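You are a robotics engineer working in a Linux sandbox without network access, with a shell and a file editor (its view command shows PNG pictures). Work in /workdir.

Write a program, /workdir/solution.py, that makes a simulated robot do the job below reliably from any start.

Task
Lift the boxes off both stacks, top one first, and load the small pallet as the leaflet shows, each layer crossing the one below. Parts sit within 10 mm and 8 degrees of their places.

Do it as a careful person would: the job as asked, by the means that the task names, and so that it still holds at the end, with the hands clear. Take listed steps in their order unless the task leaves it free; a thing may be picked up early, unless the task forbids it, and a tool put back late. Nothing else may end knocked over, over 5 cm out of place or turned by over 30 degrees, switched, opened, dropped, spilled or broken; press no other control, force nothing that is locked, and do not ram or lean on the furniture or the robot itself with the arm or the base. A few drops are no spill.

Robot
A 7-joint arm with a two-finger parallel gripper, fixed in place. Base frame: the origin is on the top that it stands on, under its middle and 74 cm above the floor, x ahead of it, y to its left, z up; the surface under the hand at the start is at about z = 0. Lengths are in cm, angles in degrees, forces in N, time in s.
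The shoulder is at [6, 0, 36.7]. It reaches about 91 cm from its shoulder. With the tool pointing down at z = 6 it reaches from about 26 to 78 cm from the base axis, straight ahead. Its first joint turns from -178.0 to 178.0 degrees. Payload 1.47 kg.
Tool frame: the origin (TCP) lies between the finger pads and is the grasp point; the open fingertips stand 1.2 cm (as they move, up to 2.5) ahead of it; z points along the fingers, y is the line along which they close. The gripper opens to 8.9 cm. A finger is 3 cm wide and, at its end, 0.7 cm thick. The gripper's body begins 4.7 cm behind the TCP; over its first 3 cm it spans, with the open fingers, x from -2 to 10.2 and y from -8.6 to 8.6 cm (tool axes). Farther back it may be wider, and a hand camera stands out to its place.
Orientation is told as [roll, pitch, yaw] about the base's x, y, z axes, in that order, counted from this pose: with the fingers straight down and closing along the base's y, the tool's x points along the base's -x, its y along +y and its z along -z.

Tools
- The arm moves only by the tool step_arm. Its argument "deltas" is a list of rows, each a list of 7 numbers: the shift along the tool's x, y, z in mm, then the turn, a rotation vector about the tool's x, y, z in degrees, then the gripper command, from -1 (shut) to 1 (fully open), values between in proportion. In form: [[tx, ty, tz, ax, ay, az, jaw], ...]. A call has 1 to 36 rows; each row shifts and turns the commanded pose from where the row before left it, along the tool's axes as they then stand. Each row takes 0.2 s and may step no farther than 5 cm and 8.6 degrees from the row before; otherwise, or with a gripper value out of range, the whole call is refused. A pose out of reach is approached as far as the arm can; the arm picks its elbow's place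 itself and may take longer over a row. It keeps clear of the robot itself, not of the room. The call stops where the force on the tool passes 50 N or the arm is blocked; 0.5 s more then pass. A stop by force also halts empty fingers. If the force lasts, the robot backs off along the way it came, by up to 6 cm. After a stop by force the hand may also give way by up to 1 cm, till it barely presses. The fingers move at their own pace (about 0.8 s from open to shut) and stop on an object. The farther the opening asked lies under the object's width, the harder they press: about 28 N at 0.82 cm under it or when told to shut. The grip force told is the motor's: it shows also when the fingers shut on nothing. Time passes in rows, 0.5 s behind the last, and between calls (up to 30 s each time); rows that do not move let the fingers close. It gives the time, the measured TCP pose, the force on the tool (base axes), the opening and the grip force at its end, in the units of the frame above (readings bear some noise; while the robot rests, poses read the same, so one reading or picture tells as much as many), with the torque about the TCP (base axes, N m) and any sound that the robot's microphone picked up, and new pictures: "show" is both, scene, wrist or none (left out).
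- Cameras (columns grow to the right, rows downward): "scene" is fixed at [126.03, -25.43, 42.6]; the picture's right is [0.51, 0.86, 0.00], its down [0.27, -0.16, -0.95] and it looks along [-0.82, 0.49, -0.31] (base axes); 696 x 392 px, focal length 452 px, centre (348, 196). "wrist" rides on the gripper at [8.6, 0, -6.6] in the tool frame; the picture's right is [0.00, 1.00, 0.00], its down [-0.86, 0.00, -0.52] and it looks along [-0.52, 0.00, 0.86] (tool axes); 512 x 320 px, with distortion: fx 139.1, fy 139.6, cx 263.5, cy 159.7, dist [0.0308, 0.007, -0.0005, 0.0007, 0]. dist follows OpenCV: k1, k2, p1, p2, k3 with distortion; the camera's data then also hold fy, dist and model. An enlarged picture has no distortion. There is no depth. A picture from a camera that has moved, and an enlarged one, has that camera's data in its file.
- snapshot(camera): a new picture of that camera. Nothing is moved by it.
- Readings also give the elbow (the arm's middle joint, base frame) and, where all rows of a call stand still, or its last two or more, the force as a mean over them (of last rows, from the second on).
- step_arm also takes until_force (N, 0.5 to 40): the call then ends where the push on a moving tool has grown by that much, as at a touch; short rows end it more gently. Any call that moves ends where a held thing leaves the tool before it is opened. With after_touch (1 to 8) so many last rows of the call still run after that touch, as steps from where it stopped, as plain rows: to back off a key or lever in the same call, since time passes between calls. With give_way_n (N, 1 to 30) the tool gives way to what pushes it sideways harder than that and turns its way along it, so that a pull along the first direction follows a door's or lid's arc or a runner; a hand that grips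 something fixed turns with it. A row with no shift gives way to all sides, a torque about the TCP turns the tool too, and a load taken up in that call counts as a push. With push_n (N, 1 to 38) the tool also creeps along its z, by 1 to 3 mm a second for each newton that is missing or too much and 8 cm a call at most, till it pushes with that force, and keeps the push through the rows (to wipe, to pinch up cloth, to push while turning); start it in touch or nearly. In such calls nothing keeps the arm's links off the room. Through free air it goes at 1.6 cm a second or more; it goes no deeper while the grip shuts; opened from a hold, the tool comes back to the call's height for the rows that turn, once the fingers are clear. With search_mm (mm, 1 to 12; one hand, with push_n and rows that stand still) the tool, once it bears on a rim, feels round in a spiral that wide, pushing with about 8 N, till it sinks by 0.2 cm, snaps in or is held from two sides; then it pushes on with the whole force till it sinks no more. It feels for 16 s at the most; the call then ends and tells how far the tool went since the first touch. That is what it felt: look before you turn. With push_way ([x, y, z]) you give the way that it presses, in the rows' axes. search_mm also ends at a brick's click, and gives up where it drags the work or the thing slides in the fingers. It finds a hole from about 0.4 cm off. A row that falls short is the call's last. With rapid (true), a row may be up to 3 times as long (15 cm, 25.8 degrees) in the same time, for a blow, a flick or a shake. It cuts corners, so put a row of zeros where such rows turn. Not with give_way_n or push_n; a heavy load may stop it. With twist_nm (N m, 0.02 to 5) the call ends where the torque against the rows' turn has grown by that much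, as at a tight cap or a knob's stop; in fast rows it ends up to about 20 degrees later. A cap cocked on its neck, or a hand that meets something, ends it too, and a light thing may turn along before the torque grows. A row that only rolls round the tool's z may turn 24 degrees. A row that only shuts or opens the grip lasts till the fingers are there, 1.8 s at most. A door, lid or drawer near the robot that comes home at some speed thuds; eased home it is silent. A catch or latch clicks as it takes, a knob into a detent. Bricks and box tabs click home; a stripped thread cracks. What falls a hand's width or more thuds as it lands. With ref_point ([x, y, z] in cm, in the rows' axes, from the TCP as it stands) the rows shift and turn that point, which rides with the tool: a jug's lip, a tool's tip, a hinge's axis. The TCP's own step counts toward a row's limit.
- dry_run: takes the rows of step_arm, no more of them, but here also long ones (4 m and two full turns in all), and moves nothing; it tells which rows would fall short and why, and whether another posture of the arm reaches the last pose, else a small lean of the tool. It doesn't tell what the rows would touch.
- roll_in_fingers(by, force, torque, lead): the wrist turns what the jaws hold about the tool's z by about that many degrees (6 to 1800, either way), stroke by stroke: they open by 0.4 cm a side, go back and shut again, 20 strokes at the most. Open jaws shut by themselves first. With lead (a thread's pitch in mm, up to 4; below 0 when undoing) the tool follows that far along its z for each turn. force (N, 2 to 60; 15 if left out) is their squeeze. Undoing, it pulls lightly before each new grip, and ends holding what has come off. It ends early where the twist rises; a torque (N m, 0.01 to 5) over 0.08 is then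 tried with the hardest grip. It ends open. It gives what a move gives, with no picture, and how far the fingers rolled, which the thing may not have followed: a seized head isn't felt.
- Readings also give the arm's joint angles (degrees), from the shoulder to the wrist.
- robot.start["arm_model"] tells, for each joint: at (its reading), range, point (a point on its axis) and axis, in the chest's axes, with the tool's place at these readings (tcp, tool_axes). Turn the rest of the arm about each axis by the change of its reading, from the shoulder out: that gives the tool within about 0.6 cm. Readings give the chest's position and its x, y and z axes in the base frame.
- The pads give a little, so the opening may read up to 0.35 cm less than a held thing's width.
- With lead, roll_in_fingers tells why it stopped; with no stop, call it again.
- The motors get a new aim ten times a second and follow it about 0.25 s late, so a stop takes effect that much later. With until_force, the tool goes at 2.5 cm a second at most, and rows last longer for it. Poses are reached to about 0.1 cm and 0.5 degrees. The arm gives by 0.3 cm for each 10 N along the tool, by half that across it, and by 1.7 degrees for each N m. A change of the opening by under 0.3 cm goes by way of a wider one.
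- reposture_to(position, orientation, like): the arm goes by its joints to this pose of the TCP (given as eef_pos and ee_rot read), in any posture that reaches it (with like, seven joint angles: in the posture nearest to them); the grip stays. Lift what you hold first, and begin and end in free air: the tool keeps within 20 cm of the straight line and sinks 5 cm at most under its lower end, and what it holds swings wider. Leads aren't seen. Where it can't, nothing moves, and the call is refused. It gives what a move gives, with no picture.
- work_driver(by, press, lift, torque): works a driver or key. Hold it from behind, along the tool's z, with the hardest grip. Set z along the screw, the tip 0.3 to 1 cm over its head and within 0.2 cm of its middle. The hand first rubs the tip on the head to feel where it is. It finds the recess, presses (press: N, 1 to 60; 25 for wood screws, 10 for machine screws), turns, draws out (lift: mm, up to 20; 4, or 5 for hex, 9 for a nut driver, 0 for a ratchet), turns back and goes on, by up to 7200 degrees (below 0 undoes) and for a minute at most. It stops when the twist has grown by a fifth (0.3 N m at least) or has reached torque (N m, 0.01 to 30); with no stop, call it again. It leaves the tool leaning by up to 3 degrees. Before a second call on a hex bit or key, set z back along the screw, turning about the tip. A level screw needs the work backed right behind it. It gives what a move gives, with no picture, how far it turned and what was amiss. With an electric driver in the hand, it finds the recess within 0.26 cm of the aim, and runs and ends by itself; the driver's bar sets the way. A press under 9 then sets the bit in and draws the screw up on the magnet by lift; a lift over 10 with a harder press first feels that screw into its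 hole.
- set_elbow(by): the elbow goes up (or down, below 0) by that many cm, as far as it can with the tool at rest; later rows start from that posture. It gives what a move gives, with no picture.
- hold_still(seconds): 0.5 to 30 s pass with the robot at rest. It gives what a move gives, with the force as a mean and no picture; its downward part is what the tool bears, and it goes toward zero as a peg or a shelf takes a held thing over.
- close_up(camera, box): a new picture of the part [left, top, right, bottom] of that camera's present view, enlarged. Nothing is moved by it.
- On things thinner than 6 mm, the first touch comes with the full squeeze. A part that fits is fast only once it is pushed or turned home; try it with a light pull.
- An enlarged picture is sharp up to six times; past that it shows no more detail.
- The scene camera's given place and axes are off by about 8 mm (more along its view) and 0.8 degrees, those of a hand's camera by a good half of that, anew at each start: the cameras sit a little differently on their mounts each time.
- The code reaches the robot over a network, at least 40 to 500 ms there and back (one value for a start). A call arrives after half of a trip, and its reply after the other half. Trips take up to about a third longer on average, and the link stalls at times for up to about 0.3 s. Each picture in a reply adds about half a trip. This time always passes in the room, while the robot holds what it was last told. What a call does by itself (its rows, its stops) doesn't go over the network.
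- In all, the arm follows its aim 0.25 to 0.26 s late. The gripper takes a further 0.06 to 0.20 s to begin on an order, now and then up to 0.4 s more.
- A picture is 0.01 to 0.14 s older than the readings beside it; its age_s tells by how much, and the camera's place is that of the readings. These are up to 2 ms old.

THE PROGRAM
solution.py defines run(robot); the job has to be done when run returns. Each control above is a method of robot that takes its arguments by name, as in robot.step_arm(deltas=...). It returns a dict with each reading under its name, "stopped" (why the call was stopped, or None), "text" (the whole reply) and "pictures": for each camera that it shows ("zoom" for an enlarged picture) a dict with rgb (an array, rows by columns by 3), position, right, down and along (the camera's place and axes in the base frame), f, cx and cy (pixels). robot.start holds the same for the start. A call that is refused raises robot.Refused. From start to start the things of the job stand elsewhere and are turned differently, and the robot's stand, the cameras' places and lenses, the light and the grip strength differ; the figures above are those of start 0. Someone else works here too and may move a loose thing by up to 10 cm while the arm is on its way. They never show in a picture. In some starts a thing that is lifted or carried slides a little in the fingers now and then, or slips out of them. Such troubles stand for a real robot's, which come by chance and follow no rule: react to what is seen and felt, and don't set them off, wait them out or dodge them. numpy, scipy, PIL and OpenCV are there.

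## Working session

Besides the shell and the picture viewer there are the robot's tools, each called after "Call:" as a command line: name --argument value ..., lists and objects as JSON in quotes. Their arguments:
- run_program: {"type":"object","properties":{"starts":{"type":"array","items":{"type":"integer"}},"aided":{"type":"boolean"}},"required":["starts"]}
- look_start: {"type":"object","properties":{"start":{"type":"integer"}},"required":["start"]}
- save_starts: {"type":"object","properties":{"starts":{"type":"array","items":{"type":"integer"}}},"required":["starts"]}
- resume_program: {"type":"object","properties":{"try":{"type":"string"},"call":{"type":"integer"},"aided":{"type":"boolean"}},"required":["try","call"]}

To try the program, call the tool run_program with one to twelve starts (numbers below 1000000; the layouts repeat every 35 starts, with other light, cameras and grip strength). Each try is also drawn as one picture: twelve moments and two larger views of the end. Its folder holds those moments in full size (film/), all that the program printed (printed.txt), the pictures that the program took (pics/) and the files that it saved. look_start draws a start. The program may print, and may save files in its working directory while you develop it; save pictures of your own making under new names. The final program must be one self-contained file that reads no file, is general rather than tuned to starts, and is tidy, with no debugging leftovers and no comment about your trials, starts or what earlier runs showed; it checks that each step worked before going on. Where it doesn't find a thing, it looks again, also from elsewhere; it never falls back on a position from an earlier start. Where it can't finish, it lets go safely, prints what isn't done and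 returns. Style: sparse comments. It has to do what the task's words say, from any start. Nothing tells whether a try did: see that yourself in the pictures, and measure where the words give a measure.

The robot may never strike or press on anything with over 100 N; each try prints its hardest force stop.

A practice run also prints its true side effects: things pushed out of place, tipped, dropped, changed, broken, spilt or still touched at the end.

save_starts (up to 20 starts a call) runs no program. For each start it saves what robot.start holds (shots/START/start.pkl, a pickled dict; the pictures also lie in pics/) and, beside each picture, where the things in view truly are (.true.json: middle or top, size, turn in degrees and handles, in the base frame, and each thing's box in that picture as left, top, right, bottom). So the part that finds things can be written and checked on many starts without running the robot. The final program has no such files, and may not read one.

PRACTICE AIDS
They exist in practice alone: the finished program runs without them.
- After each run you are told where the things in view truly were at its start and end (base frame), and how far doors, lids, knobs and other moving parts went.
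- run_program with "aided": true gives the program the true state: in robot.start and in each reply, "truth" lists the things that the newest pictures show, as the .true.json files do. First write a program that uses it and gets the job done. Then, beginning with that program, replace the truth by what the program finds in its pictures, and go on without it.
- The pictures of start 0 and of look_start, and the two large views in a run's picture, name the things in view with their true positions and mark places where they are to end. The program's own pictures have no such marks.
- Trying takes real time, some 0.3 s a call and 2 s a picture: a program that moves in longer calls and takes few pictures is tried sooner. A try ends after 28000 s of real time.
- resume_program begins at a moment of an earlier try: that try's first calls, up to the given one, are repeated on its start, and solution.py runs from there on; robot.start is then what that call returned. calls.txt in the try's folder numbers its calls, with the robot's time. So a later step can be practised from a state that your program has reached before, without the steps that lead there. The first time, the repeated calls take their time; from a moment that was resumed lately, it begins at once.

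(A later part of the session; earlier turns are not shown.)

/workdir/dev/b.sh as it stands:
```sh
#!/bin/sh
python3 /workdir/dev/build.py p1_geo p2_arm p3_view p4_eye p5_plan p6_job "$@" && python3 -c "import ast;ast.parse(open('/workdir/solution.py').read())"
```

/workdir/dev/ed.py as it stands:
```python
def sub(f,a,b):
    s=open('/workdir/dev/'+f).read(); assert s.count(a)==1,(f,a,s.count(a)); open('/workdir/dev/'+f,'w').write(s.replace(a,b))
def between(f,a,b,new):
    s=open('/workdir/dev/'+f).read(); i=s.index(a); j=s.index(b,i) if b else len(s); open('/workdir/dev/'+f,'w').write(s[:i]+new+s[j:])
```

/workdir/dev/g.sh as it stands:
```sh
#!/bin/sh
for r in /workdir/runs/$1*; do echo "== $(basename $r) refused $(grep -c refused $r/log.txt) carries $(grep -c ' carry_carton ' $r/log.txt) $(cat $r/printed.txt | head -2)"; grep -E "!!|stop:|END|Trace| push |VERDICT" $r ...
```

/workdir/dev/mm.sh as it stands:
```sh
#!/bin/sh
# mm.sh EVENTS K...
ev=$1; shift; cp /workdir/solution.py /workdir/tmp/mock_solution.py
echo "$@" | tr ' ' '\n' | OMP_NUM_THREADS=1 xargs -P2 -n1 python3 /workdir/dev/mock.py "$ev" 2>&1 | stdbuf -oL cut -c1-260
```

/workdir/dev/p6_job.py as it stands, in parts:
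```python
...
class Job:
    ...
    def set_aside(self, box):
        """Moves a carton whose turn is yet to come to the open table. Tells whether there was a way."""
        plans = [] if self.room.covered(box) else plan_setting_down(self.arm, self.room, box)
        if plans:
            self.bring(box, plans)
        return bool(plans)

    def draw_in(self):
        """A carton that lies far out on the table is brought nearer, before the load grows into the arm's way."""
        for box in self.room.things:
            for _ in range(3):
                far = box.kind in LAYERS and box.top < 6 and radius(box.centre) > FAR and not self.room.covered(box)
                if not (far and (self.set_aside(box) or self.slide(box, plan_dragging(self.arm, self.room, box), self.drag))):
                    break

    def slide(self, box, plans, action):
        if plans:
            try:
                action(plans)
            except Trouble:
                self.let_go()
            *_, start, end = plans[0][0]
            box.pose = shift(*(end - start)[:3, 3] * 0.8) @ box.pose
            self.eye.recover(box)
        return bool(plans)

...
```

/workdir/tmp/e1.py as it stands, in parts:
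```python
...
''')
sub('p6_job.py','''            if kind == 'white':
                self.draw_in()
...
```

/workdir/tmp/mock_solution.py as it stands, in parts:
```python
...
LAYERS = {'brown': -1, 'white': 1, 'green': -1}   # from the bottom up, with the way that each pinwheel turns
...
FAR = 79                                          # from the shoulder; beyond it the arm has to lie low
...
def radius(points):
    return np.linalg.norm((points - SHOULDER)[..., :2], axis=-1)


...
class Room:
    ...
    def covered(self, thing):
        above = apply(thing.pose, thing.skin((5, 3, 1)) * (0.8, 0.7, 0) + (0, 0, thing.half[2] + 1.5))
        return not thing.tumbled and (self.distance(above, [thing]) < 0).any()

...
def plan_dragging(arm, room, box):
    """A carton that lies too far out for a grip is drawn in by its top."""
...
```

Call:
run_program --starts '[232,239,177,203,208,209]' --aided true

```text
start 232: the program ran to its end; ended at 657 s after 333 calls; force stops 0; side effects: none; picture: runs/027_start232/film.png
truly, at the start (base frame, cm): wide flat box middle [27.1, 19.7, 16.9], turned -35.0 degrees; brown gearbox box middle [30.9, 17.0, 12.0], turned 54.0 degrees; brown gearbox box middle [72.0, 9.5, 12.0], turned -107.0 degrees; brown gearbox box middle [86.1, 15.8, 12.0], turned -96.0 degrees; white coupling box middle [23.4, 22.7, 7.2], turned 55.0 degrees; white coupling box middle [31.1, 17.2, 7.2], turned 55.0 degrees; white coupling box middle [72.0, 9.2, 7.2], turned -107.0 degrees; white coupling box middle [86.0, 15.9, 7.2], turned -97.0 degrees; green filter box middle [23.3, 22.5, 2.4], turned 54.0 degrees; green filter box middle [31.0, 16.8, 2.4], turned 53.0 degrees; green filter box middle [72.0, 9.2, 2.4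], turned -107.0 degrees; green filter box middle [86.1, 16.1, 2.4], turned -95.0 degrees
truly, at the end (base frame, cm): wide flat box middle [52.1, 11.9, 5.6], turned -90.0 degrees; brown gearbox box middle [55.3, 5.3, 10.4], turned 0.0 degrees; brown gearbox box middle [49.2, 18.8, 10.4], turned 0.0 degrees; brown gearbox box middle [58.8, 15.2, 10.4], turned -90.0 degrees; brown gearbox box middle [45.5, 9.2, 10.4], turned -89.0 degrees; white coupling box middle [55.0, 18.9, 15.2], turned 1.0 degrees; white coupling box middle [49.1, 5.4, 15.2], turned 0.0 degrees; white coupling box middle [58.8, 9.1, 15.2], turned -90.0 degrees; white coupling box middle [45.4, 15.0, 15.2], turned -89.0 degrees; green filter box middle [55.3, 5.4, 20.0], turned 1.0 degrees; green filter box middle [49.2, 18.8, 20.0], turned 0.0 degrees; green filter box middle [45.3, 9.0, 20.0], turned -90.0 degrees; green filter box middle [58.8, 15.2, 20.0], turned -89.0 degrees; small pallet middle [52.0, 11.8, 1.6], turned 0.0 degrees

start 239: the program ran to its end; ended at 667 s after 319 calls; force stops 0; side effects: none; picture: runs/027_start239/film.png
truly, at the start (base frame, cm): wide flat box middle [25.0, 22.7, 16.9], turned -2.0 degrees; brown gearbox box middle [20.3, 23.0, 12.0], turned 87.0 degrees; brown gearbox box middle [29.6, 22.5, 12.0], turned 86.0 degrees; brown gearbox box middle [72.5, 14.1, 12.0], turned -9.0 degrees; brown gearbox box middle [87.2, 14.0, 12.0], turned 100.0 degrees; white coupling box middle [20.2, 23.2, 7.2], turned 87.0 degrees; white coupling box middle [29.7, 22.7, 7.2], turned 87.0 degrees; white coupling box middle [72.8, 14.1, 7.2], turned -9.0 degrees; white coupling box middle [87.3, 13.9, 7.2], turned 100.0 degrees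; green filter box middle [20.2, 23.0, 2.4], turned 86.0 degrees; green filter box middle [29.8, 22.3, 2.4], turned 86.0 degrees; green filter box middle [72.8, 14.1, 2.4], turned -9.0 degrees; green filter box middle [87.3, 13.6, 2.4], turned 101.0 degrees
truly, at the end (base frame, cm): wide flat box middle [52.2, 12.1, 5.6], turned 0.0 degrees; brown gearbox box middle [58.6, 15.2, 10.4], turned 90.0 degrees; brown gearbox box middle [55.0, 5.4, 10.4], turned 0.0 degrees; brown gearbox box middle [49.0, 18.9, 10.4], turned 0.0 degrees; brown gearbox box middle [45.1, 9.2, 10.4], turned 90.0 degrees; white coupling box middle [58.6, 9.1, 15.2], turned 90.0 degrees; white coupling box middle [45.0, 15.3, 15.2], turned 90.0 degrees; white coupling box middle [55.1, 18.9, 15.2], turned 0.0 degrees; white coupling box middle [48.9, 5.3, 15.2], turned 180.0 degrees; green filter box middle [48.9, 18.8, 20.0], turned 0.0 degrees; green filter box middle [58.6, 15.3, 20.0], turned 90.0 degrees; green filter box middle [55.3, 5.2, 20.0], turned 0.0 degrees; green filter box middle [45.1, 9.0, 20.0], turned 90.0 degrees; small pallet middle [52.0, 11.9, 1.6], turned 0.0 degrees

start 177: the program ran to its end; ended at 595 s after 341 calls; force stops 0; side effects: none; picture: runs/027_start177/film.png
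truly, at the start (base frame, cm): wide flat box middle [74.8, -15.8, 16.9], turned 178.0 degrees; brown gearbox box middle [79.5, -16.1, 12.0], turned -93.0 degrees; brown gearbox box middle [70.1, -15.6, 12.0], turned -94.0 degrees; brown gearbox box middle [32.0, -17.9, 12.0], turned 83.0 degrees; brown gearbox box middle [28.9, 0.4, 12.0], turned -7.0 degrees; white coupling box middle [79.5, -16.3, 7.2], turned -93.0 degrees; white coupling box middle [70.1, -15.8, 7.2], turned -93.0 degrees; white coupling box middle [31.9, -17.6, 7.2], turned 83.0 degrees; white coupling box middle [28.7, 0.3, 7.2], turned -7.0 degrees; green filter box middle [79.5, -16.1, 2.4], turned -94.0 degrees; green filter box middle [70.0, -15.4, 2.4], turned -95.0 degrees; green filter box middle [31.9, -17.6, 2.4], turned 83.0 degrees; green filter box middle [28.5, 0.4, 2.4], turned -6.0 degrees; small pallet middle [48.0, -12.0, 1.6], turned -180.0 degrees
truly, at the end (base frame, cm): wide flat box middle [48.1, -11.9, 5.6], turned -180.0 degrees; brown gearbox box middle [54.7, -8.8, 10.4], turned -90.0 degrees; brown gearbox box middle [44.9, -5.3, 10.4], turned 0.0 degrees; brown gearbox box middle [50.9, -18.8, 10.4], turned 180.0 degrees; white coupling box middle [41.2, -8.8, 15.2], turned -90.0 degrees; white coupling box middle [44.7, -18.8, 15.2], turned -180.0 degrees; white coupling box middle [54.9, -14.9, 15.2], turned 90.0 degrees; white coupling box middle [50.9, -5.2, 15.2], turned -180.0 degrees; green filter box middle [54.7, -9.2, 20.0], turned -90.0 degrees; green filter box middle [41.2, -15.1, 20.0], turned -90.0 degrees; green filter box middle [44.8, -5.3, 20.0], turned 180.0 degrees; green filter box middle [51.2, -18.8, 20.0], turned -180.0 degrees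; small pallet middle [48.0, -11.8, 1.6], turned -180.0 degrees

start 203: the program ran to its end; ended at 540 s after 322 calls; force stops 0; side effects: none; picture: runs/027_start203/film.png
truly, at the start (base frame, cm): wide flat box middle [30.4, -7.6, 16.9], turned -11.0 degrees; brown gearbox box middle [25.9, -6.5, 12.0], turned 78.0 degrees; brown gearbox box middle [35.0, -8.5, 12.0], turned 77.0 degrees; brown gearbox box middle [74.1, -22.2, 12.0], turned 85.0 degrees; brown gearbox box middle [87.6, -6.7, 12.0], turned 94.0 degrees; white coupling box middle [25.8, -6.4, 7.2], turned 78.0 degrees; white coupling box middle [35.1, -8.3, 7.2], turned 78.0 degrees; white coupling box middle [74.0, -22.0, 7.2], turned 85.0 degrees; white coupling box middle [87.7, -6.8, 7.2], turned 94.0 degrees; green filter box middle [25.8, -6.5, 2.4], turned 77.0 degrees; green filter box middle [35.1, -8.7, 2.4], turned 77.0 degrees; green filter box middle [74.0, -22.0, 2.4], turned 86.0 degrees; green filter box middle [87.6, -7.1, 2.4], turned 95.0 degrees; small pallet middle [57.0, -13.0, 1.6], turned 0.0 degrees
truly, at the end (base frame, cm): wide flat box middle [57.2, -13.1, 5.6], turned 0.0 degrees; brown gearbox box middle [53.7, -6.2, 10.4], turned 180.0 degrees; brown gearbox box middle [60.0, -19.7, 10.4], turned 0.0 degrees; brown gearbox box middle [63.8, -10.2, 10.4], turned 90.0 degrees; brown gearbox box middle [50.3, -16.1, 10.4], turned 90.0 degrees; white coupling box middle [60.0, -6.2, 15.2], turned 0.0 degrees; white coupling box middle [53.9, -19.7, 15.2], turned 0.0 degrees; white coupling box middle [63.8, -15.8, 15.2], turned 90.0 degrees; white coupling box middle [50.3, -9.9, 15.2], turned 90.0 degrees; green filter box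 middle [59.6, -19.7, 20.0], turned 0.0 degrees; green filter box middle [54.0, -6.2, 20.0], turned 0.0 degrees; green filter box middle [50.2, -15.9, 20.0], turned 88.0 degrees; green filter box middle [63.9, -9.8, 20.0], turned 90.0 degrees; small pallet middle [57.0, -13.0, 1.6], turned 0.0 degrees

start 208: the program ran to its end; ended at 481 s after 305 calls; force stops 0; side effects: none; picture: runs/027_start208/film.png
truly, at the start (base frame, cm): wide flat box middle [31.7, -3.8, 16.9], turned -77.0 degrees; brown gearbox box middle [32.7, -8.4, 12.0], turned 11.0 degrees; brown gearbox box middle [60.2, -39.6, 12.0], turned -144.0 degrees; brown gearbox box middle [69.0, -52.9, 12.0], turned -10.0 degrees; white coupling box middle [30.9, 0.9, 7.2], turned 13.0 degrees; white coupling box middle [32.9, -8.4, 7.2], turned 13.0 degrees; white coupling box middle [60.0, -39.9, 7.2], turned -145.0 degrees; white coupling box middle [68.9, -52.9, 7.2], turned -11.0 degrees; green filter box middle [30.7, 0.9, 2.4], turned 12.0 degrees; green filter box middle [32.5, -8.6, 2.4], turned 11.0 degrees; green filter box middle [60.0, -39.8, 2.4], turned -144.0 degrees; green filter box middle [68.7, -52.8, 2.4], turned -9.0 degrees
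truly, at the end (base frame, cm): wide flat box middle [45.4, -28.3, 5.6], turned -44.0 degrees; brown gearbox box middle [42.7, -35.2, 10.4], turned -45.0 degrees; brown gearbox box middle [48.0, -21.4, 10.4], turned -45.0 degrees; brown gearbox box middle [52.2, -30.7, 10.4], turned -135.0 degrees; brown gearbox box middle [38.5, -25.4, 10.4], turned 45.0 degrees; white coupling box middle [52.3, -25.6, 15.2], turned -45.0 degrees; white coupling box middle [38.4, -30.9, 15.2], turned -45.0 degrees; white coupling box middle [48.0, -35.1, 15.2], turned -135.0 degrees; white coupling box middle [42.7, -21.2, 15.2], turned 45.0 degrees; green filter box middle [38.4, -25.5, 20.0], turned 45.0 degrees; green filter box middle [48.0, -21.3, 20.0], turned -45.0 degrees; green filter box middle [52.1, -30.9, 20.0], turned -135.0 degrees; green filter box middle [42.8, -35.2, 20.0], turned -45.0 degrees; small pallet middle [45.4, -28.2, 1.6], turned -45.0 degrees

start 209: the program ran to its end; ended at 499 s after 305 calls; force stops 0; side effects: none; picture: runs/027_start209/film.png
truly, at the start (base frame, cm): wide flat box middle [29.4, 21.7, 16.9], turned 20.0 degrees; brown gearbox box middle [25.0, 20.2, 12.0], turned 109.0 degrees; brown gearbox box middle [33.8, 23.2, 12.0], turned 108.0 degrees; brown gearbox box middle [76.4, 0.2, 12.0], turned 88.0 degrees; brown gearbox box middle [88.0, 14.6, 12.0], turned 20.0 degrees; white coupling box middle [24.8, 20.3, 7.2], turned 109.0 degrees; white coupling box middle [33.8, 23.4, 7.2], turned 109.0 degrees; white coupling box middle [76.2, 0.5, 7.2], turned 88.0 degrees; white coupling box middle [87.9, 14.5, 7.2], turned 20.0 degrees; green filter box middle [24.9, 20.2, 2.4], turned 108.0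 degrees; green filter box middle [34.0, 23.1, 2.4], turned 108.0 degrees; green filter box middle [76.3, 0.5, 2.4], turned 88.0 degrees; green filter box middle [87.6, 14.5, 2.4], turned 21.0 degrees; small pallet middle [52.0, 12.0, 1.6], turned 0.0 degrees; pallet load leaflet middle [65.8, 38.8, 13.3], turned 9.0 degrees
truly, at the end (base frame, cm): wide flat box middle [52.0, 11.8, 5.6], turned 0.0 degrees; brown gearbox box middle [55.1, 5.1, 10.4], turned 180.0 degrees; brown gearbox box middle [49.2, 18.7, 10.4], turned 0.0 degrees; brown gearbox box middle [58.8, 14.9, 10.4], turned 90.0 degrees; brown gearbox box middle [45.3, 9.0, 10.4], turned 90.0 degrees; white coupling box middle [55.0, 18.6, 15.2], turned 179.0 degrees; white coupling box middle [49.0, 5.1, 15.2], turned 0.0 degrees; white coupling box middle [59.0, 8.9, 15.2], turned 90.0 degrees; white coupling box middle [45.4, 15.0, 15.2], turned 90.0 degrees; green filter box middle [45.3, 8.8, 20.0], turned 90.0 degrees; green filter box middle [49.0, 18.7, 20.0], turned 0.0 degrees; green filter box middle [58.9, 14.8, 20.0], turned 90.0 degrees; green filter box middle [55.0, 5.1, 20.0], turned 0.0 degrees; small pallet middle [52.0, 11.9, 1.6], turned 0.0 degrees
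```

```bash
cd /workdir/dev; sh g.sh 027 170 9 | grep -v "stop:"; for s in 232 239 203 208 209; do echo "-- $s"; grep -v "face<" ../runs/027_start$s/log.txt | grep -A9 "^[0-9]* drag" | grep -E "dragged|<check|hunt" | cut -c1-250 | head -5; done; grep -h "columns" ../runs/027*/log.txt
```

```text
== 027_start177 refused 0 carries 13 
292 !! TROUBLE the carton did not get to its place | raise Trouble('the carton did not get to its place') [54.58, -22.21, 24.36] o 7.96 F [-0.1, 0.8, 0.6] 
410 !! TROUBLE the carton is not where it was | raise Trouble('the carton is not where it was') [30.95, -25.13, 11.81] o 8.02 F [-0.6, 0.9, 0.8] 
595 VERDICT pallet [-0.06 -0.17] w 0.14/0 | b 0.38/0 0.11/0 0.22/0 0.51/0 | w 0.53/0 0.33/0 0.04/0 0.19/0 | g 0.47/0 0.33/0 0.30/0 0.41/0
595 END cpu 85 pics 94 []
== 027_start203 refused 0 carries 12 
107 push 
540 VERDICT pallet [0.02 0.03] w 0.22/0 | b 0.41/0 0.19/0 0.11/0 0.22/0 | w 0.19/0 0.19/0 0.19/0 0.22/0 | g 0.19/0 0.18/2 0.33/0 0.39/0
540 END cpu 52 pics 81 []
== 027_start208 refused 0 carries 13 
481 VERDICT pallet [-0.14  0.04] w 0.10/1 | b 0.05/0 0.24/0 0.26/0 0.13/0 | w 0.15/0 0.26/0 0.26/0 0.15/0 | g 0.15/0 0.26/0 0.25/0 0.10/0
481 END cpu 49 pics 79 []
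== 027_start209 refused 0 carries 12 
499 VERDICT pallet [ 0.08 -0.04] w 0.10/0 | b 0.22/0 0.08/0 0.25/0 0.19/0 | w 0.11/1 0.18/0 0.19/0 0.38/0 | g 0.19/0 0.19/0 0.19/0 0.28/0
499 END cpu 57 pics 78 []
== 027_start232 refused 0 carries 13 
520 !! TROUBLE the carton did not get to its place | raise Trouble('the carton did not get to its place') [45.23, 11.6, 29.06] o 8.03 F [0.0, -0.1, 0.1] 
655 VERDICT pallet [0.05 0.24] w 0.14/0 | b 0.40/0 0.35/1 0.40/0 0.51/0 | w 0.48/1 0.28/1 0.23/0 0.29/0 | g 0.40/0 0.15/0 0.44/1 0.51/1
655 END cpu 54 pics 88 []
== 027_start239 refused 0 carries 12 
120 push 
665 VERDICT pallet [-0.12  0.17] w 0.28/0 | b 0.38/0 0.36/0 0.15/0 0.38/0 | w 0.41/0 0.61/0 0.18/0 0.13/0 | g 0.33/0 0.28/0 0.38/0 0.48/0
665 END cpu 49 pics 80 []
-- 232
330    dragged True clock: 330.1 eef_pos: [80.99, 14.65, 7.64] ee_rot: [-0.1, 40.5, -168.8] contact_force: [1.6, 0.9, 3.4] wrist_torque: [-0.02, -0.08, 0.04] opening: 3.54 grip_force: 0.0 joint angles: [10.8, 63.6, 0.4, 81.4, 0.7, -5.4, -1.1] elbow: 
338     confirm<check green pic [44, 45] sup 0.95 moved [0.13 0.78 0.  ] [0. 0. 1.] | err 0.04 [0.04 0.01 0.  ] yaw -0.2 tilt 0/0
-- 239
406    dragged True clock: 405.7 eef_pos: [83.8, 13.5, 7.61] ee_rot: [0.1, 40.6, -170.1] contact_force: [2.1, 0.0, 4.2] wrist_torque: [0.03, -0.05, -0.04] opening: 3.52 grip_force: 0.4 joint angles: [6.1, 68.6, 2.6, 70.7, -20.4, 0.2, 16.7] elbow: [34
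414     confirm<check green pic [50, 51] sup 0.98 moved [-0.39  0.61  0.  ] [ 0.  0. -1.] | err 0.16 [-0.16  0.03  0.  ] yaw 0.5 tilt 0/0
-- 203
302    dragged True clock: 301.5 eef_pos: [79.28, -5.78, 7.63] ee_rot: [0.1, 40.5, 175.6] contact_force: [2.5, 0.0, 3.1] wrist_torque: [0.05, -0.09, -0.01] opening: 3.51 grip_force: 0.1 joint angles: [-4.9, 59.3, -3.2, 89.9, -19.5, -10.3, 19.4] elbow
308     confirm<check green pic [46, 47] sup 0.98 moved [-0.73  1.33  0.  ] [0. 0. 1.] | err 0.15 [ 0.09 -0.12  0.  ] yaw -0.8 tilt 0/0
-- 208
256    dragged True clock: 256.5 eef_pos: [64.95, -49.32, 7.63] ee_rot: [0.0, 40.4, 140.0] contact_force: [1.6, -1.5, 4.2] wrist_torque: [-0.08, -0.05, -0.02] opening: 3.57 grip_force: 0.4 joint angles: [-39.6, 64.4, -0.1, 79.6, 1.2, -4.4, -0.9] elbo
263     confirm<check green pic [44, 45] sup 0.96 moved [ 1.03 -0.34  0.  ] [0. 0. 1.] | err 0.11 [-0.11  0.03  0.  ] yaw -0.4 tilt 0/0
-- 209
275    dragged True clock: 274.9 eef_pos: [79.06, 16.89, 7.67] ee_rot: [0.0, 40.4, 165.2] contact_force: [1.9, 0.0, 3.4] wrist_torque: [0.0, -0.05, 0.05] opening: 3.46 grip_force: 0.1 joint angles: [41.0, 68.6, -33.5, 81.5, 11.3, 5.2, 39.3] elbow: [2
282     confirm<check green pic [44, 45] sup 0.96 moved [-1.45  0.9   0.  ] [0. 0. 1.] | err 0.05 [-0.01 -0.05  0.  ] yaw 0.2 tilt 0/0
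46    columns 6 extra pics 0 err 0.17 [-0.13  0.1  -0.  ] yaw 0.6 tilt 0/0
48    columns 6 extra pics 0 err 0.20 [-0.05 -0.2   0.  ] yaw 1.1 tilt 0/0
43    columns 6 extra pics 0 err 0.17 [-0.03  0.17  0.  ] yaw 2.4 tilt 0/0
49    columns 6 extra pics 0 err 0.15 [ 0.04 -0.14  0.  ] yaw 1.0 tilt 0/0
53    columns 6 extra pics 0 err 0.07 [0.07 0.02 0.  ] yaw 1.4 tilt 0/0
51    columns 6 extra pics 0 err 0.09 [-0.08  0.03  0.  ] yaw 1.2 tilt 0/0
```

```bash
cd /workdir/dev; for s in 177 232; do echo "-- $s"; grep -B22 -A14 "did not get to its place" ../runs/027_start$s/log.txt | awk '/carry_carton [bwg]/&&!/</{p=1} p' | grep -v "^.*<check" | cut -c1-175 | head -30; done
```

```text
-- 177
265 carry_carton white [ 31.91 -17.85   7.2 ] o-4.5 R0 p-15 -> [ 54.7  -15.01] q [-48  -4  -3 140  13  55  38]
266     confirm<carry_carton white pic [44] sup 0.84 moved [0.32 0.3  0.  ] [ 0.  0. -0.] | err 0.27 [-0.25  0.1   0.  ] yaw -0.2 tilt 0/0
266     confirm<carry_carton white pic [44] sup 0.60 moved [ 1.25 -0.01  0.  ] [0. 0. 0.] | err 4.70 [-0.83 -4.62  0.  ] yaw 0.2 tilt 0/0
266     confirm<carry_carton white pic [44] sup 0.71 moved [0.6 0.  0. ] [0. 0. 0.] | err 2.35 [-0.55 -2.28  0.  ] yaw -0.1 tilt 0/0
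266     confirm<carry_carton white pic [44] sup 0.58 moved [ 0.33 -0.45  0.  ] [ 0.  0. -7.] | err 3.40 [0.62 3.35 0.  ] yaw -7.0 tilt 0/0
266     confirm<carry_carton white pic [44] sup 0.68 moved [-0.26 -0.74  0.  ] [ 0.  0. -9.] | err 5.82 [1.2  5.69 0.  ] yaw -9.5 tilt 0/0
277     face<feel_carton white pic [45] sup 0.68 moved [-0.24  0.24  0.95] [-0. -1. -0.] | err 0.41 [-0.31 -0.14  0.22] yaw 1.0 tilt 1/0
277     face<feel_carton white pic [45] sup 0.28 moved [-1.01 -0.07  0.48] [-0. -2.  0.] | err 1.90 [-0.1  -0.95 -1.64] yaw 1.0 tilt 3/0
277     face<feel_carton white pic [45] sup 0.71 moved [-0.26  0.3   0.65] [-0. -8.  0.] | err 0.83 [-0.37 -0.16  0.73] yaw 1.0 tilt 8/0
277     face<feel_carton white pic [45] sup 0.70 moved [1.79 0.26 0.92] [-0. -4. -0.] | err 1.06 [-0.33 -0.12  1.  ] yaw 1.0 tilt 4/0
277     face<feel_carton white pic [45] sup 0.65 moved [-1.17 -0.07  1.01] [-0. -3.  0.] | err 1.41 [0.12 0.88 1.09] yaw 1.0 tilt 3/0
277     face<feel_carton white pic [45] sup 0.51 moved [0.89 0.33 0.66] [-0. -2.  0.] | err 3.65 [-0.81 -3.48  0.73] yaw 1.0 tilt 2/0
277     face<feel_carton white pic [45] sup 0.34 moved [0.34 0.11 0.78] [-0. -2.  0.] | err 4.98 [0.43 4.88 0.87] yaw 1.0 tilt 2/0
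281     face<feel_carton white pic [46] sup 0.72 moved [-0.11  0.23  0.98] [-0. -1. -0.] | err 0.37 [-0.28 -0.16  0.18] yaw 0.1 tilt 1/0
281     face<feel_carton white pic [46] sup 0.29 moved [ 1.76 -0.36  0.  ] [ 0.  2. -0.] | err 2.80 [ 0.32  1.7  -2.2 ] yaw 0.1 tilt 2/0
281     face<feel_carton white pic [46] sup 0.72 moved [-0.1   0.24  0.18] [-0. -1. -0.] | err 0.37 [-0.28 -0.15  0.18] yaw 0.1 tilt 1/0
292     confirm<carry_carton white pic [47] sup 0.54 moved [-0.87 -0.06  0.  ] [ 0.  0. -1.] | err 1.00 [-0.14 -0.98  0.1 ] yaw -0.6 tilt 0/0
292     confirm<carry_carton white pic [47] sup 0.41 moved [ 1.12 -0.    0.  ] [0. 0. 0.] | err 5.87 [-0.19 -5.87  0.1 ] yaw -0.6 tilt 0/0
292     confirm<carry_carton white pic [47] sup 0.55 moved [ 1.55 -0.    0.  ] [0. 0. 0.] | err 2.45 [-0.15 -2.44  0.1 ] yaw -0.5 tilt 0/0
292     confirm<carry_carton white pic [47] sup 0.43 moved [0.15 0.01 0.  ] [ 0.  0. -0.] | err 2.17 [-0.11  2.17  0.1 ] yaw -0.7 tilt 0/0
292     confirm<carry_carton white pic [47] sup 0.33 moved [-1.17 -0.14  0.  ] [ 0.  0. -2.] | err 3.85 [0.06 3.84 0.1 ] yaw -2.4 tilt 0/0
292 !! TROUBLE the carton did not get to its place | raise Trouble('the carton did not get to its place') [54.58, -22.21, 24.36] o 7.96 F [-0.1, 0.8, 0.6] 
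292 let_go 
297 recover 
301 inspect 
306     confirm<inspect white pic [50, 51] sup 0.97 moved [-0.08 -0.12  0.  ] [0. 0. 0.] | err 0.11 [-0.03 -0.03  0.1 ] yaw 0.0 tilt 0/0
309 carry_carton white [ 70.03 -15.53   7.2 ] o1.8 R0 p-0 -> [ 44.9  -18.72] q [-28  46  24  72 -19  66 -88]
310     confirm<carry_carton white pic [52] sup 0.91 moved [ 0.72 -0.02  0.  ] [0. 0. 1.] | err 0.98 [-0.01  0.98  0.  ] yaw -0.2 tilt 0/0
322     face<feel_carton white pic [53] sup 0.83 moved [-0.78 -0.02  1.  ] [ 0.  1. -0.] | err 0.40 [-0.01  0.28  0.28] yaw -0.2 tilt 0/0
322     face<feel_carton white pic [53] sup 0.50 moved [-0.75 -0.03  0.68] [-0. -1.  0.] | err 1.47 [ 0.01  0.31 -1.43] yaw -0.2 tilt 1/0
-- 232
486 carry_carton green [71.97  9.45  2.4 ] o0 R0 p15 -> [45.32  8.97] q [ 17  52  -5  49  -9  86 -58]
488     confirm<carry_carton green pic [64] sup 0.75 moved [-0.41 -0.19  0.  ] [ 0.  0. -0.] | err 0.20 [ 0.03 -0.19  0.  ] yaw 0.0 tilt 0/0
488     confirm<carry_carton green pic [64] sup 0.36 moved [1.46 0.01 0.  ] [ 0.  0. -0.] | err 4.72 [-1.31 -4.53  0.  ] yaw -0.3 tilt 0/0
488     confirm<carry_carton green pic [64] sup 0.49 moved [ 1.05 -0.01  0.  ] [ 0.  0. -0.] | err 2.13 [-0.54 -2.06  0.  ] yaw -0.1 tilt 0/0
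488     confirm<carry_carton green pic [64] sup 0.70 moved [-1.81 -0.01  0.  ] [ 0.  0. -0.] | err 1.01 [0.39 0.94 0.  ] yaw -0.1 tilt 0/0
488     confirm<carry_carton green pic [64] sup 0.47 moved [-1.49 -0.01  0.  ] [0. 0. 0.] | err 4.34 [1.35 4.12 0.  ] yaw 0.1 tilt 0/0
502     face<feel_carton green pic [65] sup 0.66 moved [ 0.28 -0.17  0.88] [ 0. -0. -0.] | err 0.21 [0.21 0.   0.05] yaw 0.1 tilt 0/0
502     face<feel_carton green pic [65] sup 0.30 moved [-0.26  0.18  0.3 ] [-0. -8.  0.] | err 1.99 [-0.29 -0.41 -1.93] yaw 0.1 tilt 8/0
502     face<feel_carton green pic [65] sup 0.66 moved [ 0.26 -0.17  0.07] [-0. -0.  0.] | err 0.20 [ 0.2  -0.01  0.05] yaw 0.1 tilt 0/0
502     face<feel_carton green pic [65] sup 0.47 moved [ 0.84 -0.17  0.08] [-0. -0. -0.] | err 1.39 [-0.21 -1.37  0.05] yaw 0.1 tilt 0/0
502     face<feel_carton green pic [65] sup 0.66 moved [-1.72 -0.17  0.07] [ 0. -0.  0.] | err 0.21 [ 0.2  -0.    0.05] yaw 0.1 tilt 0/0
502     face<feel_carton green pic [65] sup 0.42 moved [ 0.1  -0.16  0.09] [0. 0. 0.] | err 4.63 [-1.16 -4.48  0.08] yaw 0.1 tilt 0/0
502     face<feel_carton green pic [65] sup 0.47 moved [ 2.54 -0.2  -0.1 ] [ 0.  4. -0.] | err 6.82 [ 2.19  6.46 -0.14] yaw 0.1 tilt 4/0
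505     face<feel_carton green pic [66] sup 0.39 moved [-0.47  0.19  0.41] [ 0.  0. -0.] | err 0.83 [-0.25 -0.69 -0.4 ] yaw 0.5 tilt 0/0
505     face<feel_carton green pic [66] sup 0.27 moved [ 0.19 -0.18  1.  ] [ 0. -0. -0.] | err 1.22 [ 0.12 -0.02 -1.21] yaw 0.5 tilt 0/0
505     face<feel_carton green pic [66] sup 0.50 moved [ 0.19 -0.19  0.12] [-0. -0. -0.] | err 0.17 [ 0.13 -0.02  0.11] yaw 0.5 tilt 0/0
520     confirm<carry_carton green pic [67] sup 0.57 moved [ 0.68 -0.22  0.  ] [0. 0. 1.] | err 0.48 [0.14 0.45 0.1 ] yaw 0.8 tilt 0/0
520     confirm<carry_carton green pic [67] sup 0.23 moved [1.56 0.   0.  ] [ 0.  0. -0.] | err 4.00 [ 0.19 -3.99  0.1 ] yaw 0.6 tilt 0/0
520     confirm<carry_carton green pic [67] sup 0.37 moved [1.36 0.   0.  ] [0. 0. 0.] | err 1.20 [ 0.16 -1.19  0.1 ] yaw 0.9 tilt 0/0
520     confirm<carry_carton green pic [67] sup 0.46 moved [-1.53  0.    0.  ] [0. 0. 0.] | err 1.92 [0.12 1.92 0.1 ] yaw 0.8 tilt 0/0
520     confirm<carry_carton green pic [67] sup 0.42 moved [ 0.51 -0.    0.  ] [ 0.  0. -0.] | err 6.96 [0.05 6.96 0.1 ] yaw 0.7 tilt 0/0
520 !! TROUBLE the carton did not get to its place | raise Trouble('the carton did not get to its place') [45.23, 11.6, 29.06] o 8.03 F [0.0, -0.1, 0.1] 
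520 let_go 
526 recover 
530 inspect 
535     confirm<inspect green pic [70, 71] sup 0.94 moved [0.25 0.11 0.  ] [0. 0. 1.] | err 0.12 [0.04 0.05 0.1 ] yaw 0.8 tilt 0/0
538 carry_carton green [31.  17.   2.4] o1.8 R0 p-0 -> [48.98 18.78] q [ 35 -25   1 152   0  53 -19]
540     confirm<carry_carton green pic [72] sup 0.91 moved [-0.28 -0.23  0.  ] [ 0.  0. -0.] | err 0.17 [ 0.02 -0.17  0.  ] yaw 0.6 tilt 0/0
554     face<feel_carton green pic [73] sup 0.81 moved [ 0.2  -0.15  0.88] [-0. -1.  0.] | err 0.17 [ 0.11 -0.12  0.05] yaw 0.7 tilt 1/0
554     face<feel_carton green pic [73] sup 0.48 moved [-0.28  0.23  0.87] [-0. -9.  0.] | err 1.48 [-0.49 -0.29 -1.36] yaw 0.7 tilt 9/0
```

```bash
cd /workdir/dev; python3 - <<'EOF'
from ed import *
between('p6_job.py','''    def draw_in(self):''','''    def slide(self''','''    def draw_in(self):
        """A carton that lies far out on the table is brought nearer, before the load grows into the arm's way."""
        for box in self.room.things:
            for _ in range(3):
                far = box.kind in LAYERS and box.top < 6 and radius(box.centre) > FAR and not self.room.covered(box)
                if not (far and (self.slide(box, plan_dragging(self.arm, self.room, box), self.drag) or self.set_aside(box))):
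                    break

''')
sub('p6_job.py','(end - start)[:3, 3] * 0.8','(end - start)[:3, 3] * 0.9')
EOF
sh b.sh x_dev x_drop; nohup ./mm.sh "{}" 5 13 22 29 2 16 7 20 31 > /workdir/tmp/all.txt 2>&1 & sleep 570; cat /workdir/tmp/all.txt
```

```text
Stopped: the hand has no way to get at a box. Not done: loading the brown, white, green boxes.
5 97s worst 39.88 troubles 2 push 0 []
22 214s worst 0.43 troubles 3 push 0 []
29 217s worst 0.44 troubles 2 push 0 ['HIT -0.6 at 318s']
```

```bash
cd /workdir/dev; cat /workdir/tmp/all.txt; grep -v "<" ../tmp/m5/log.txt | tail -8 | cut -c1-160; echo; grep -v "<" ../tmp/m13/log.txt | grep -vE "recover|span 26|inspect" | tail -22 | cut -c1-140; echo; grep -v "<" ../tmp/m29/log.txt | awk '$1>270 && $1<340' | cut -c1-140
```

```text
Stopped: the hand has no way to get at a box. Not done: loading the brown, white, green boxes.
5 97s worst 39.88 troubles 2 push 0 []
22 214s worst 0.43 troubles 3 push 0 []
29 217s worst 0.44 troubles 2 push 0 ['HIT -0.6 at 318s']
Stopped: the brown boxes do not sit at their places. Not done: loading the brown, white, green boxes.
13 581s worst 40.11 troubles 2 push 0 []
150 inspect 
157 carry_carton brown [66.6 14.7 12. ] o0 R0 p-0 -> [45.02  9.73] q [ 14  36   0  85   0  59 109]
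178 carry_carton brown [ 23.29 -23.    12.  ] o-1.8 R0 p-0 -> [39.79 -4.13] q [-51 -23   0 159   0  44 -28]
202 carry_carton white [ 27.1  -14.51   7.2 ] o0 R0 p-15 -> [ 18.29 -44.33] q [-32  -7   0 153  -3  50  -6]
222 !! TROUBLE the hand has no way to get at a box |  [18.99, -46.86, 11.41] o 8.0 F [0, 0, 0] 
222 let_go 
227 VERDICT pallet [0. 0.] w 0.21/0 | b 10.30/90 0.18/0 0.15/0 0.20/0 | w 26.68/30 34.30/22 36.31/40 26.47/60 | g 38.95/70 33.73/20 39.88/41 33.36/60
227 END cpu 96 pics 47 ['brown', 'white', 'green'] mount [ 0.    0.01 -0.01] [ 0.   -0.01  0.  ] cast [-0.  0.] [('leaflet', array([33.55, 34.3 , 13.3 ]), array

526 turn_carton 
545     hunt brown pic [65] span 4 score 0.81 [27.51 66.66  2.83] up [0.   1.   0.09] err 0.13 [0.13 0.   0.03] yaw 1.0 tilt 85/90
549 turn_carton 
577     hunt brown pic [66, 67] span 4 score 0.81 [27.39 66.68  3.  ] up [ 0.01 -1.   -0.01] err 0.25 [-0.09  0.1   0.2 ] yaw -1.3 tilt 90/9
579 turn_carton 
599     hunt brown pic [68] span 4 score 0.81 [27.42 66.5   2.84] up [0.   1.   0.08] err 0.11 [ 0.06 -0.09  0.04] yaw -0.6 tilt 85/90
603 turn_carton 
630     hunt brown pic [69, 70] span 4 score 0.80 [27.36 66.65  2.84] up [ 0.01 -1.    0.01] err 0.14 [-0.12 -0.04  0.04] yaw -1.4 tilt 90/9
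633 turn_carton 
653     hunt brown pic [71] span 4 score 0.81 [27.5  66.67  3.  ] up [ 0.01 -1.    0.09] err 0.24 [ 0.11 -0.06  0.2 ] yaw 1.3 tilt 85/90
657 turn_carton 
684     hunt brown pic [72, 73] span 4 score 0.80 [27.4  66.64  2.86] up [ 0.01 -1.    0.01] err 0.11 [-0.1  -0.01  0.06] yaw -1.6 tilt 90/9
686 turn_carton 
706     hunt brown pic [74] span 4 score 0.81 [27.53 66.58  2.92] up [ 0.   -1.    0.09] err 0.20 [ 0.12 -0.11  0.12] yaw 0.3 tilt 85/90
710 turn_carton 
737     hunt brown pic [75, 76] span 4 score 0.80 [27.45 66.7   2.89] up [-0.01  1.   -0.  ] err 0.15 [-0.11  0.03  0.09] yaw -1.5 tilt 90/9
740 turn_carton 
767     hunt brown pic [77, 78] span 4 score 0.80 [27.33 66.75  2.98] up [-0.01 -1.   -0.01] err 0.23 [-0.1   0.1   0.18] yaw -1.4 tilt 90/9
767 !! TROUBLE the brown boxes do not sit at their places |  [25.29, 59.98, 24.8] o 8.0 F [0, 0, 0] 
767 let_go 
771 VERDICT pallet [-0.  0.] w 0.04/0 | b 10.33/90 0.18/0 10.31/90 0.15/0 | w 34.97/31 25.28/1 25.79/89 25.98/59 | g 40.11/90 32.20/0 37.22/
771 END cpu 570 pics 79 ['brown', 'white', 'green'] mount [-0.    0.02 -0.  ] [0.02 0.   0.01] cast [-0.  0.] [('leaflet', array([32.35, 41.

271 carry_carton white [29.6  22.48  7.2 ] o-1.8 R0 p-0 -> [45.25 15.05] q [ 41 -21   0 157   0  43 -45]
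290 DROPPED side white [37.98 50.88  9.12]
290 !! TROUBLE dropped for practice |  [34.24, 48.88, 24.0] o 0.0 F [0, 0, 0] 
290 let_go 
293 recover 
310     hunt white pic [61, 62, 63, 64, 65] span 26 score 0.82 [38.19 52.98  3.08] up [-0.02  1.    0.04] err 0.28 [ 0.04 -0.03  0.28] yaw 1
310     hunt white pic [61, 62, 63, 64, 65] span 4 score 0.82 [38.22 53.03  2.98] up [-0.01 -1.    0.03] err 0.19 [0.07 0.01 0.18] yaw 0.9 t
310 inspect 
318 turn_carton 
337 recover 
```

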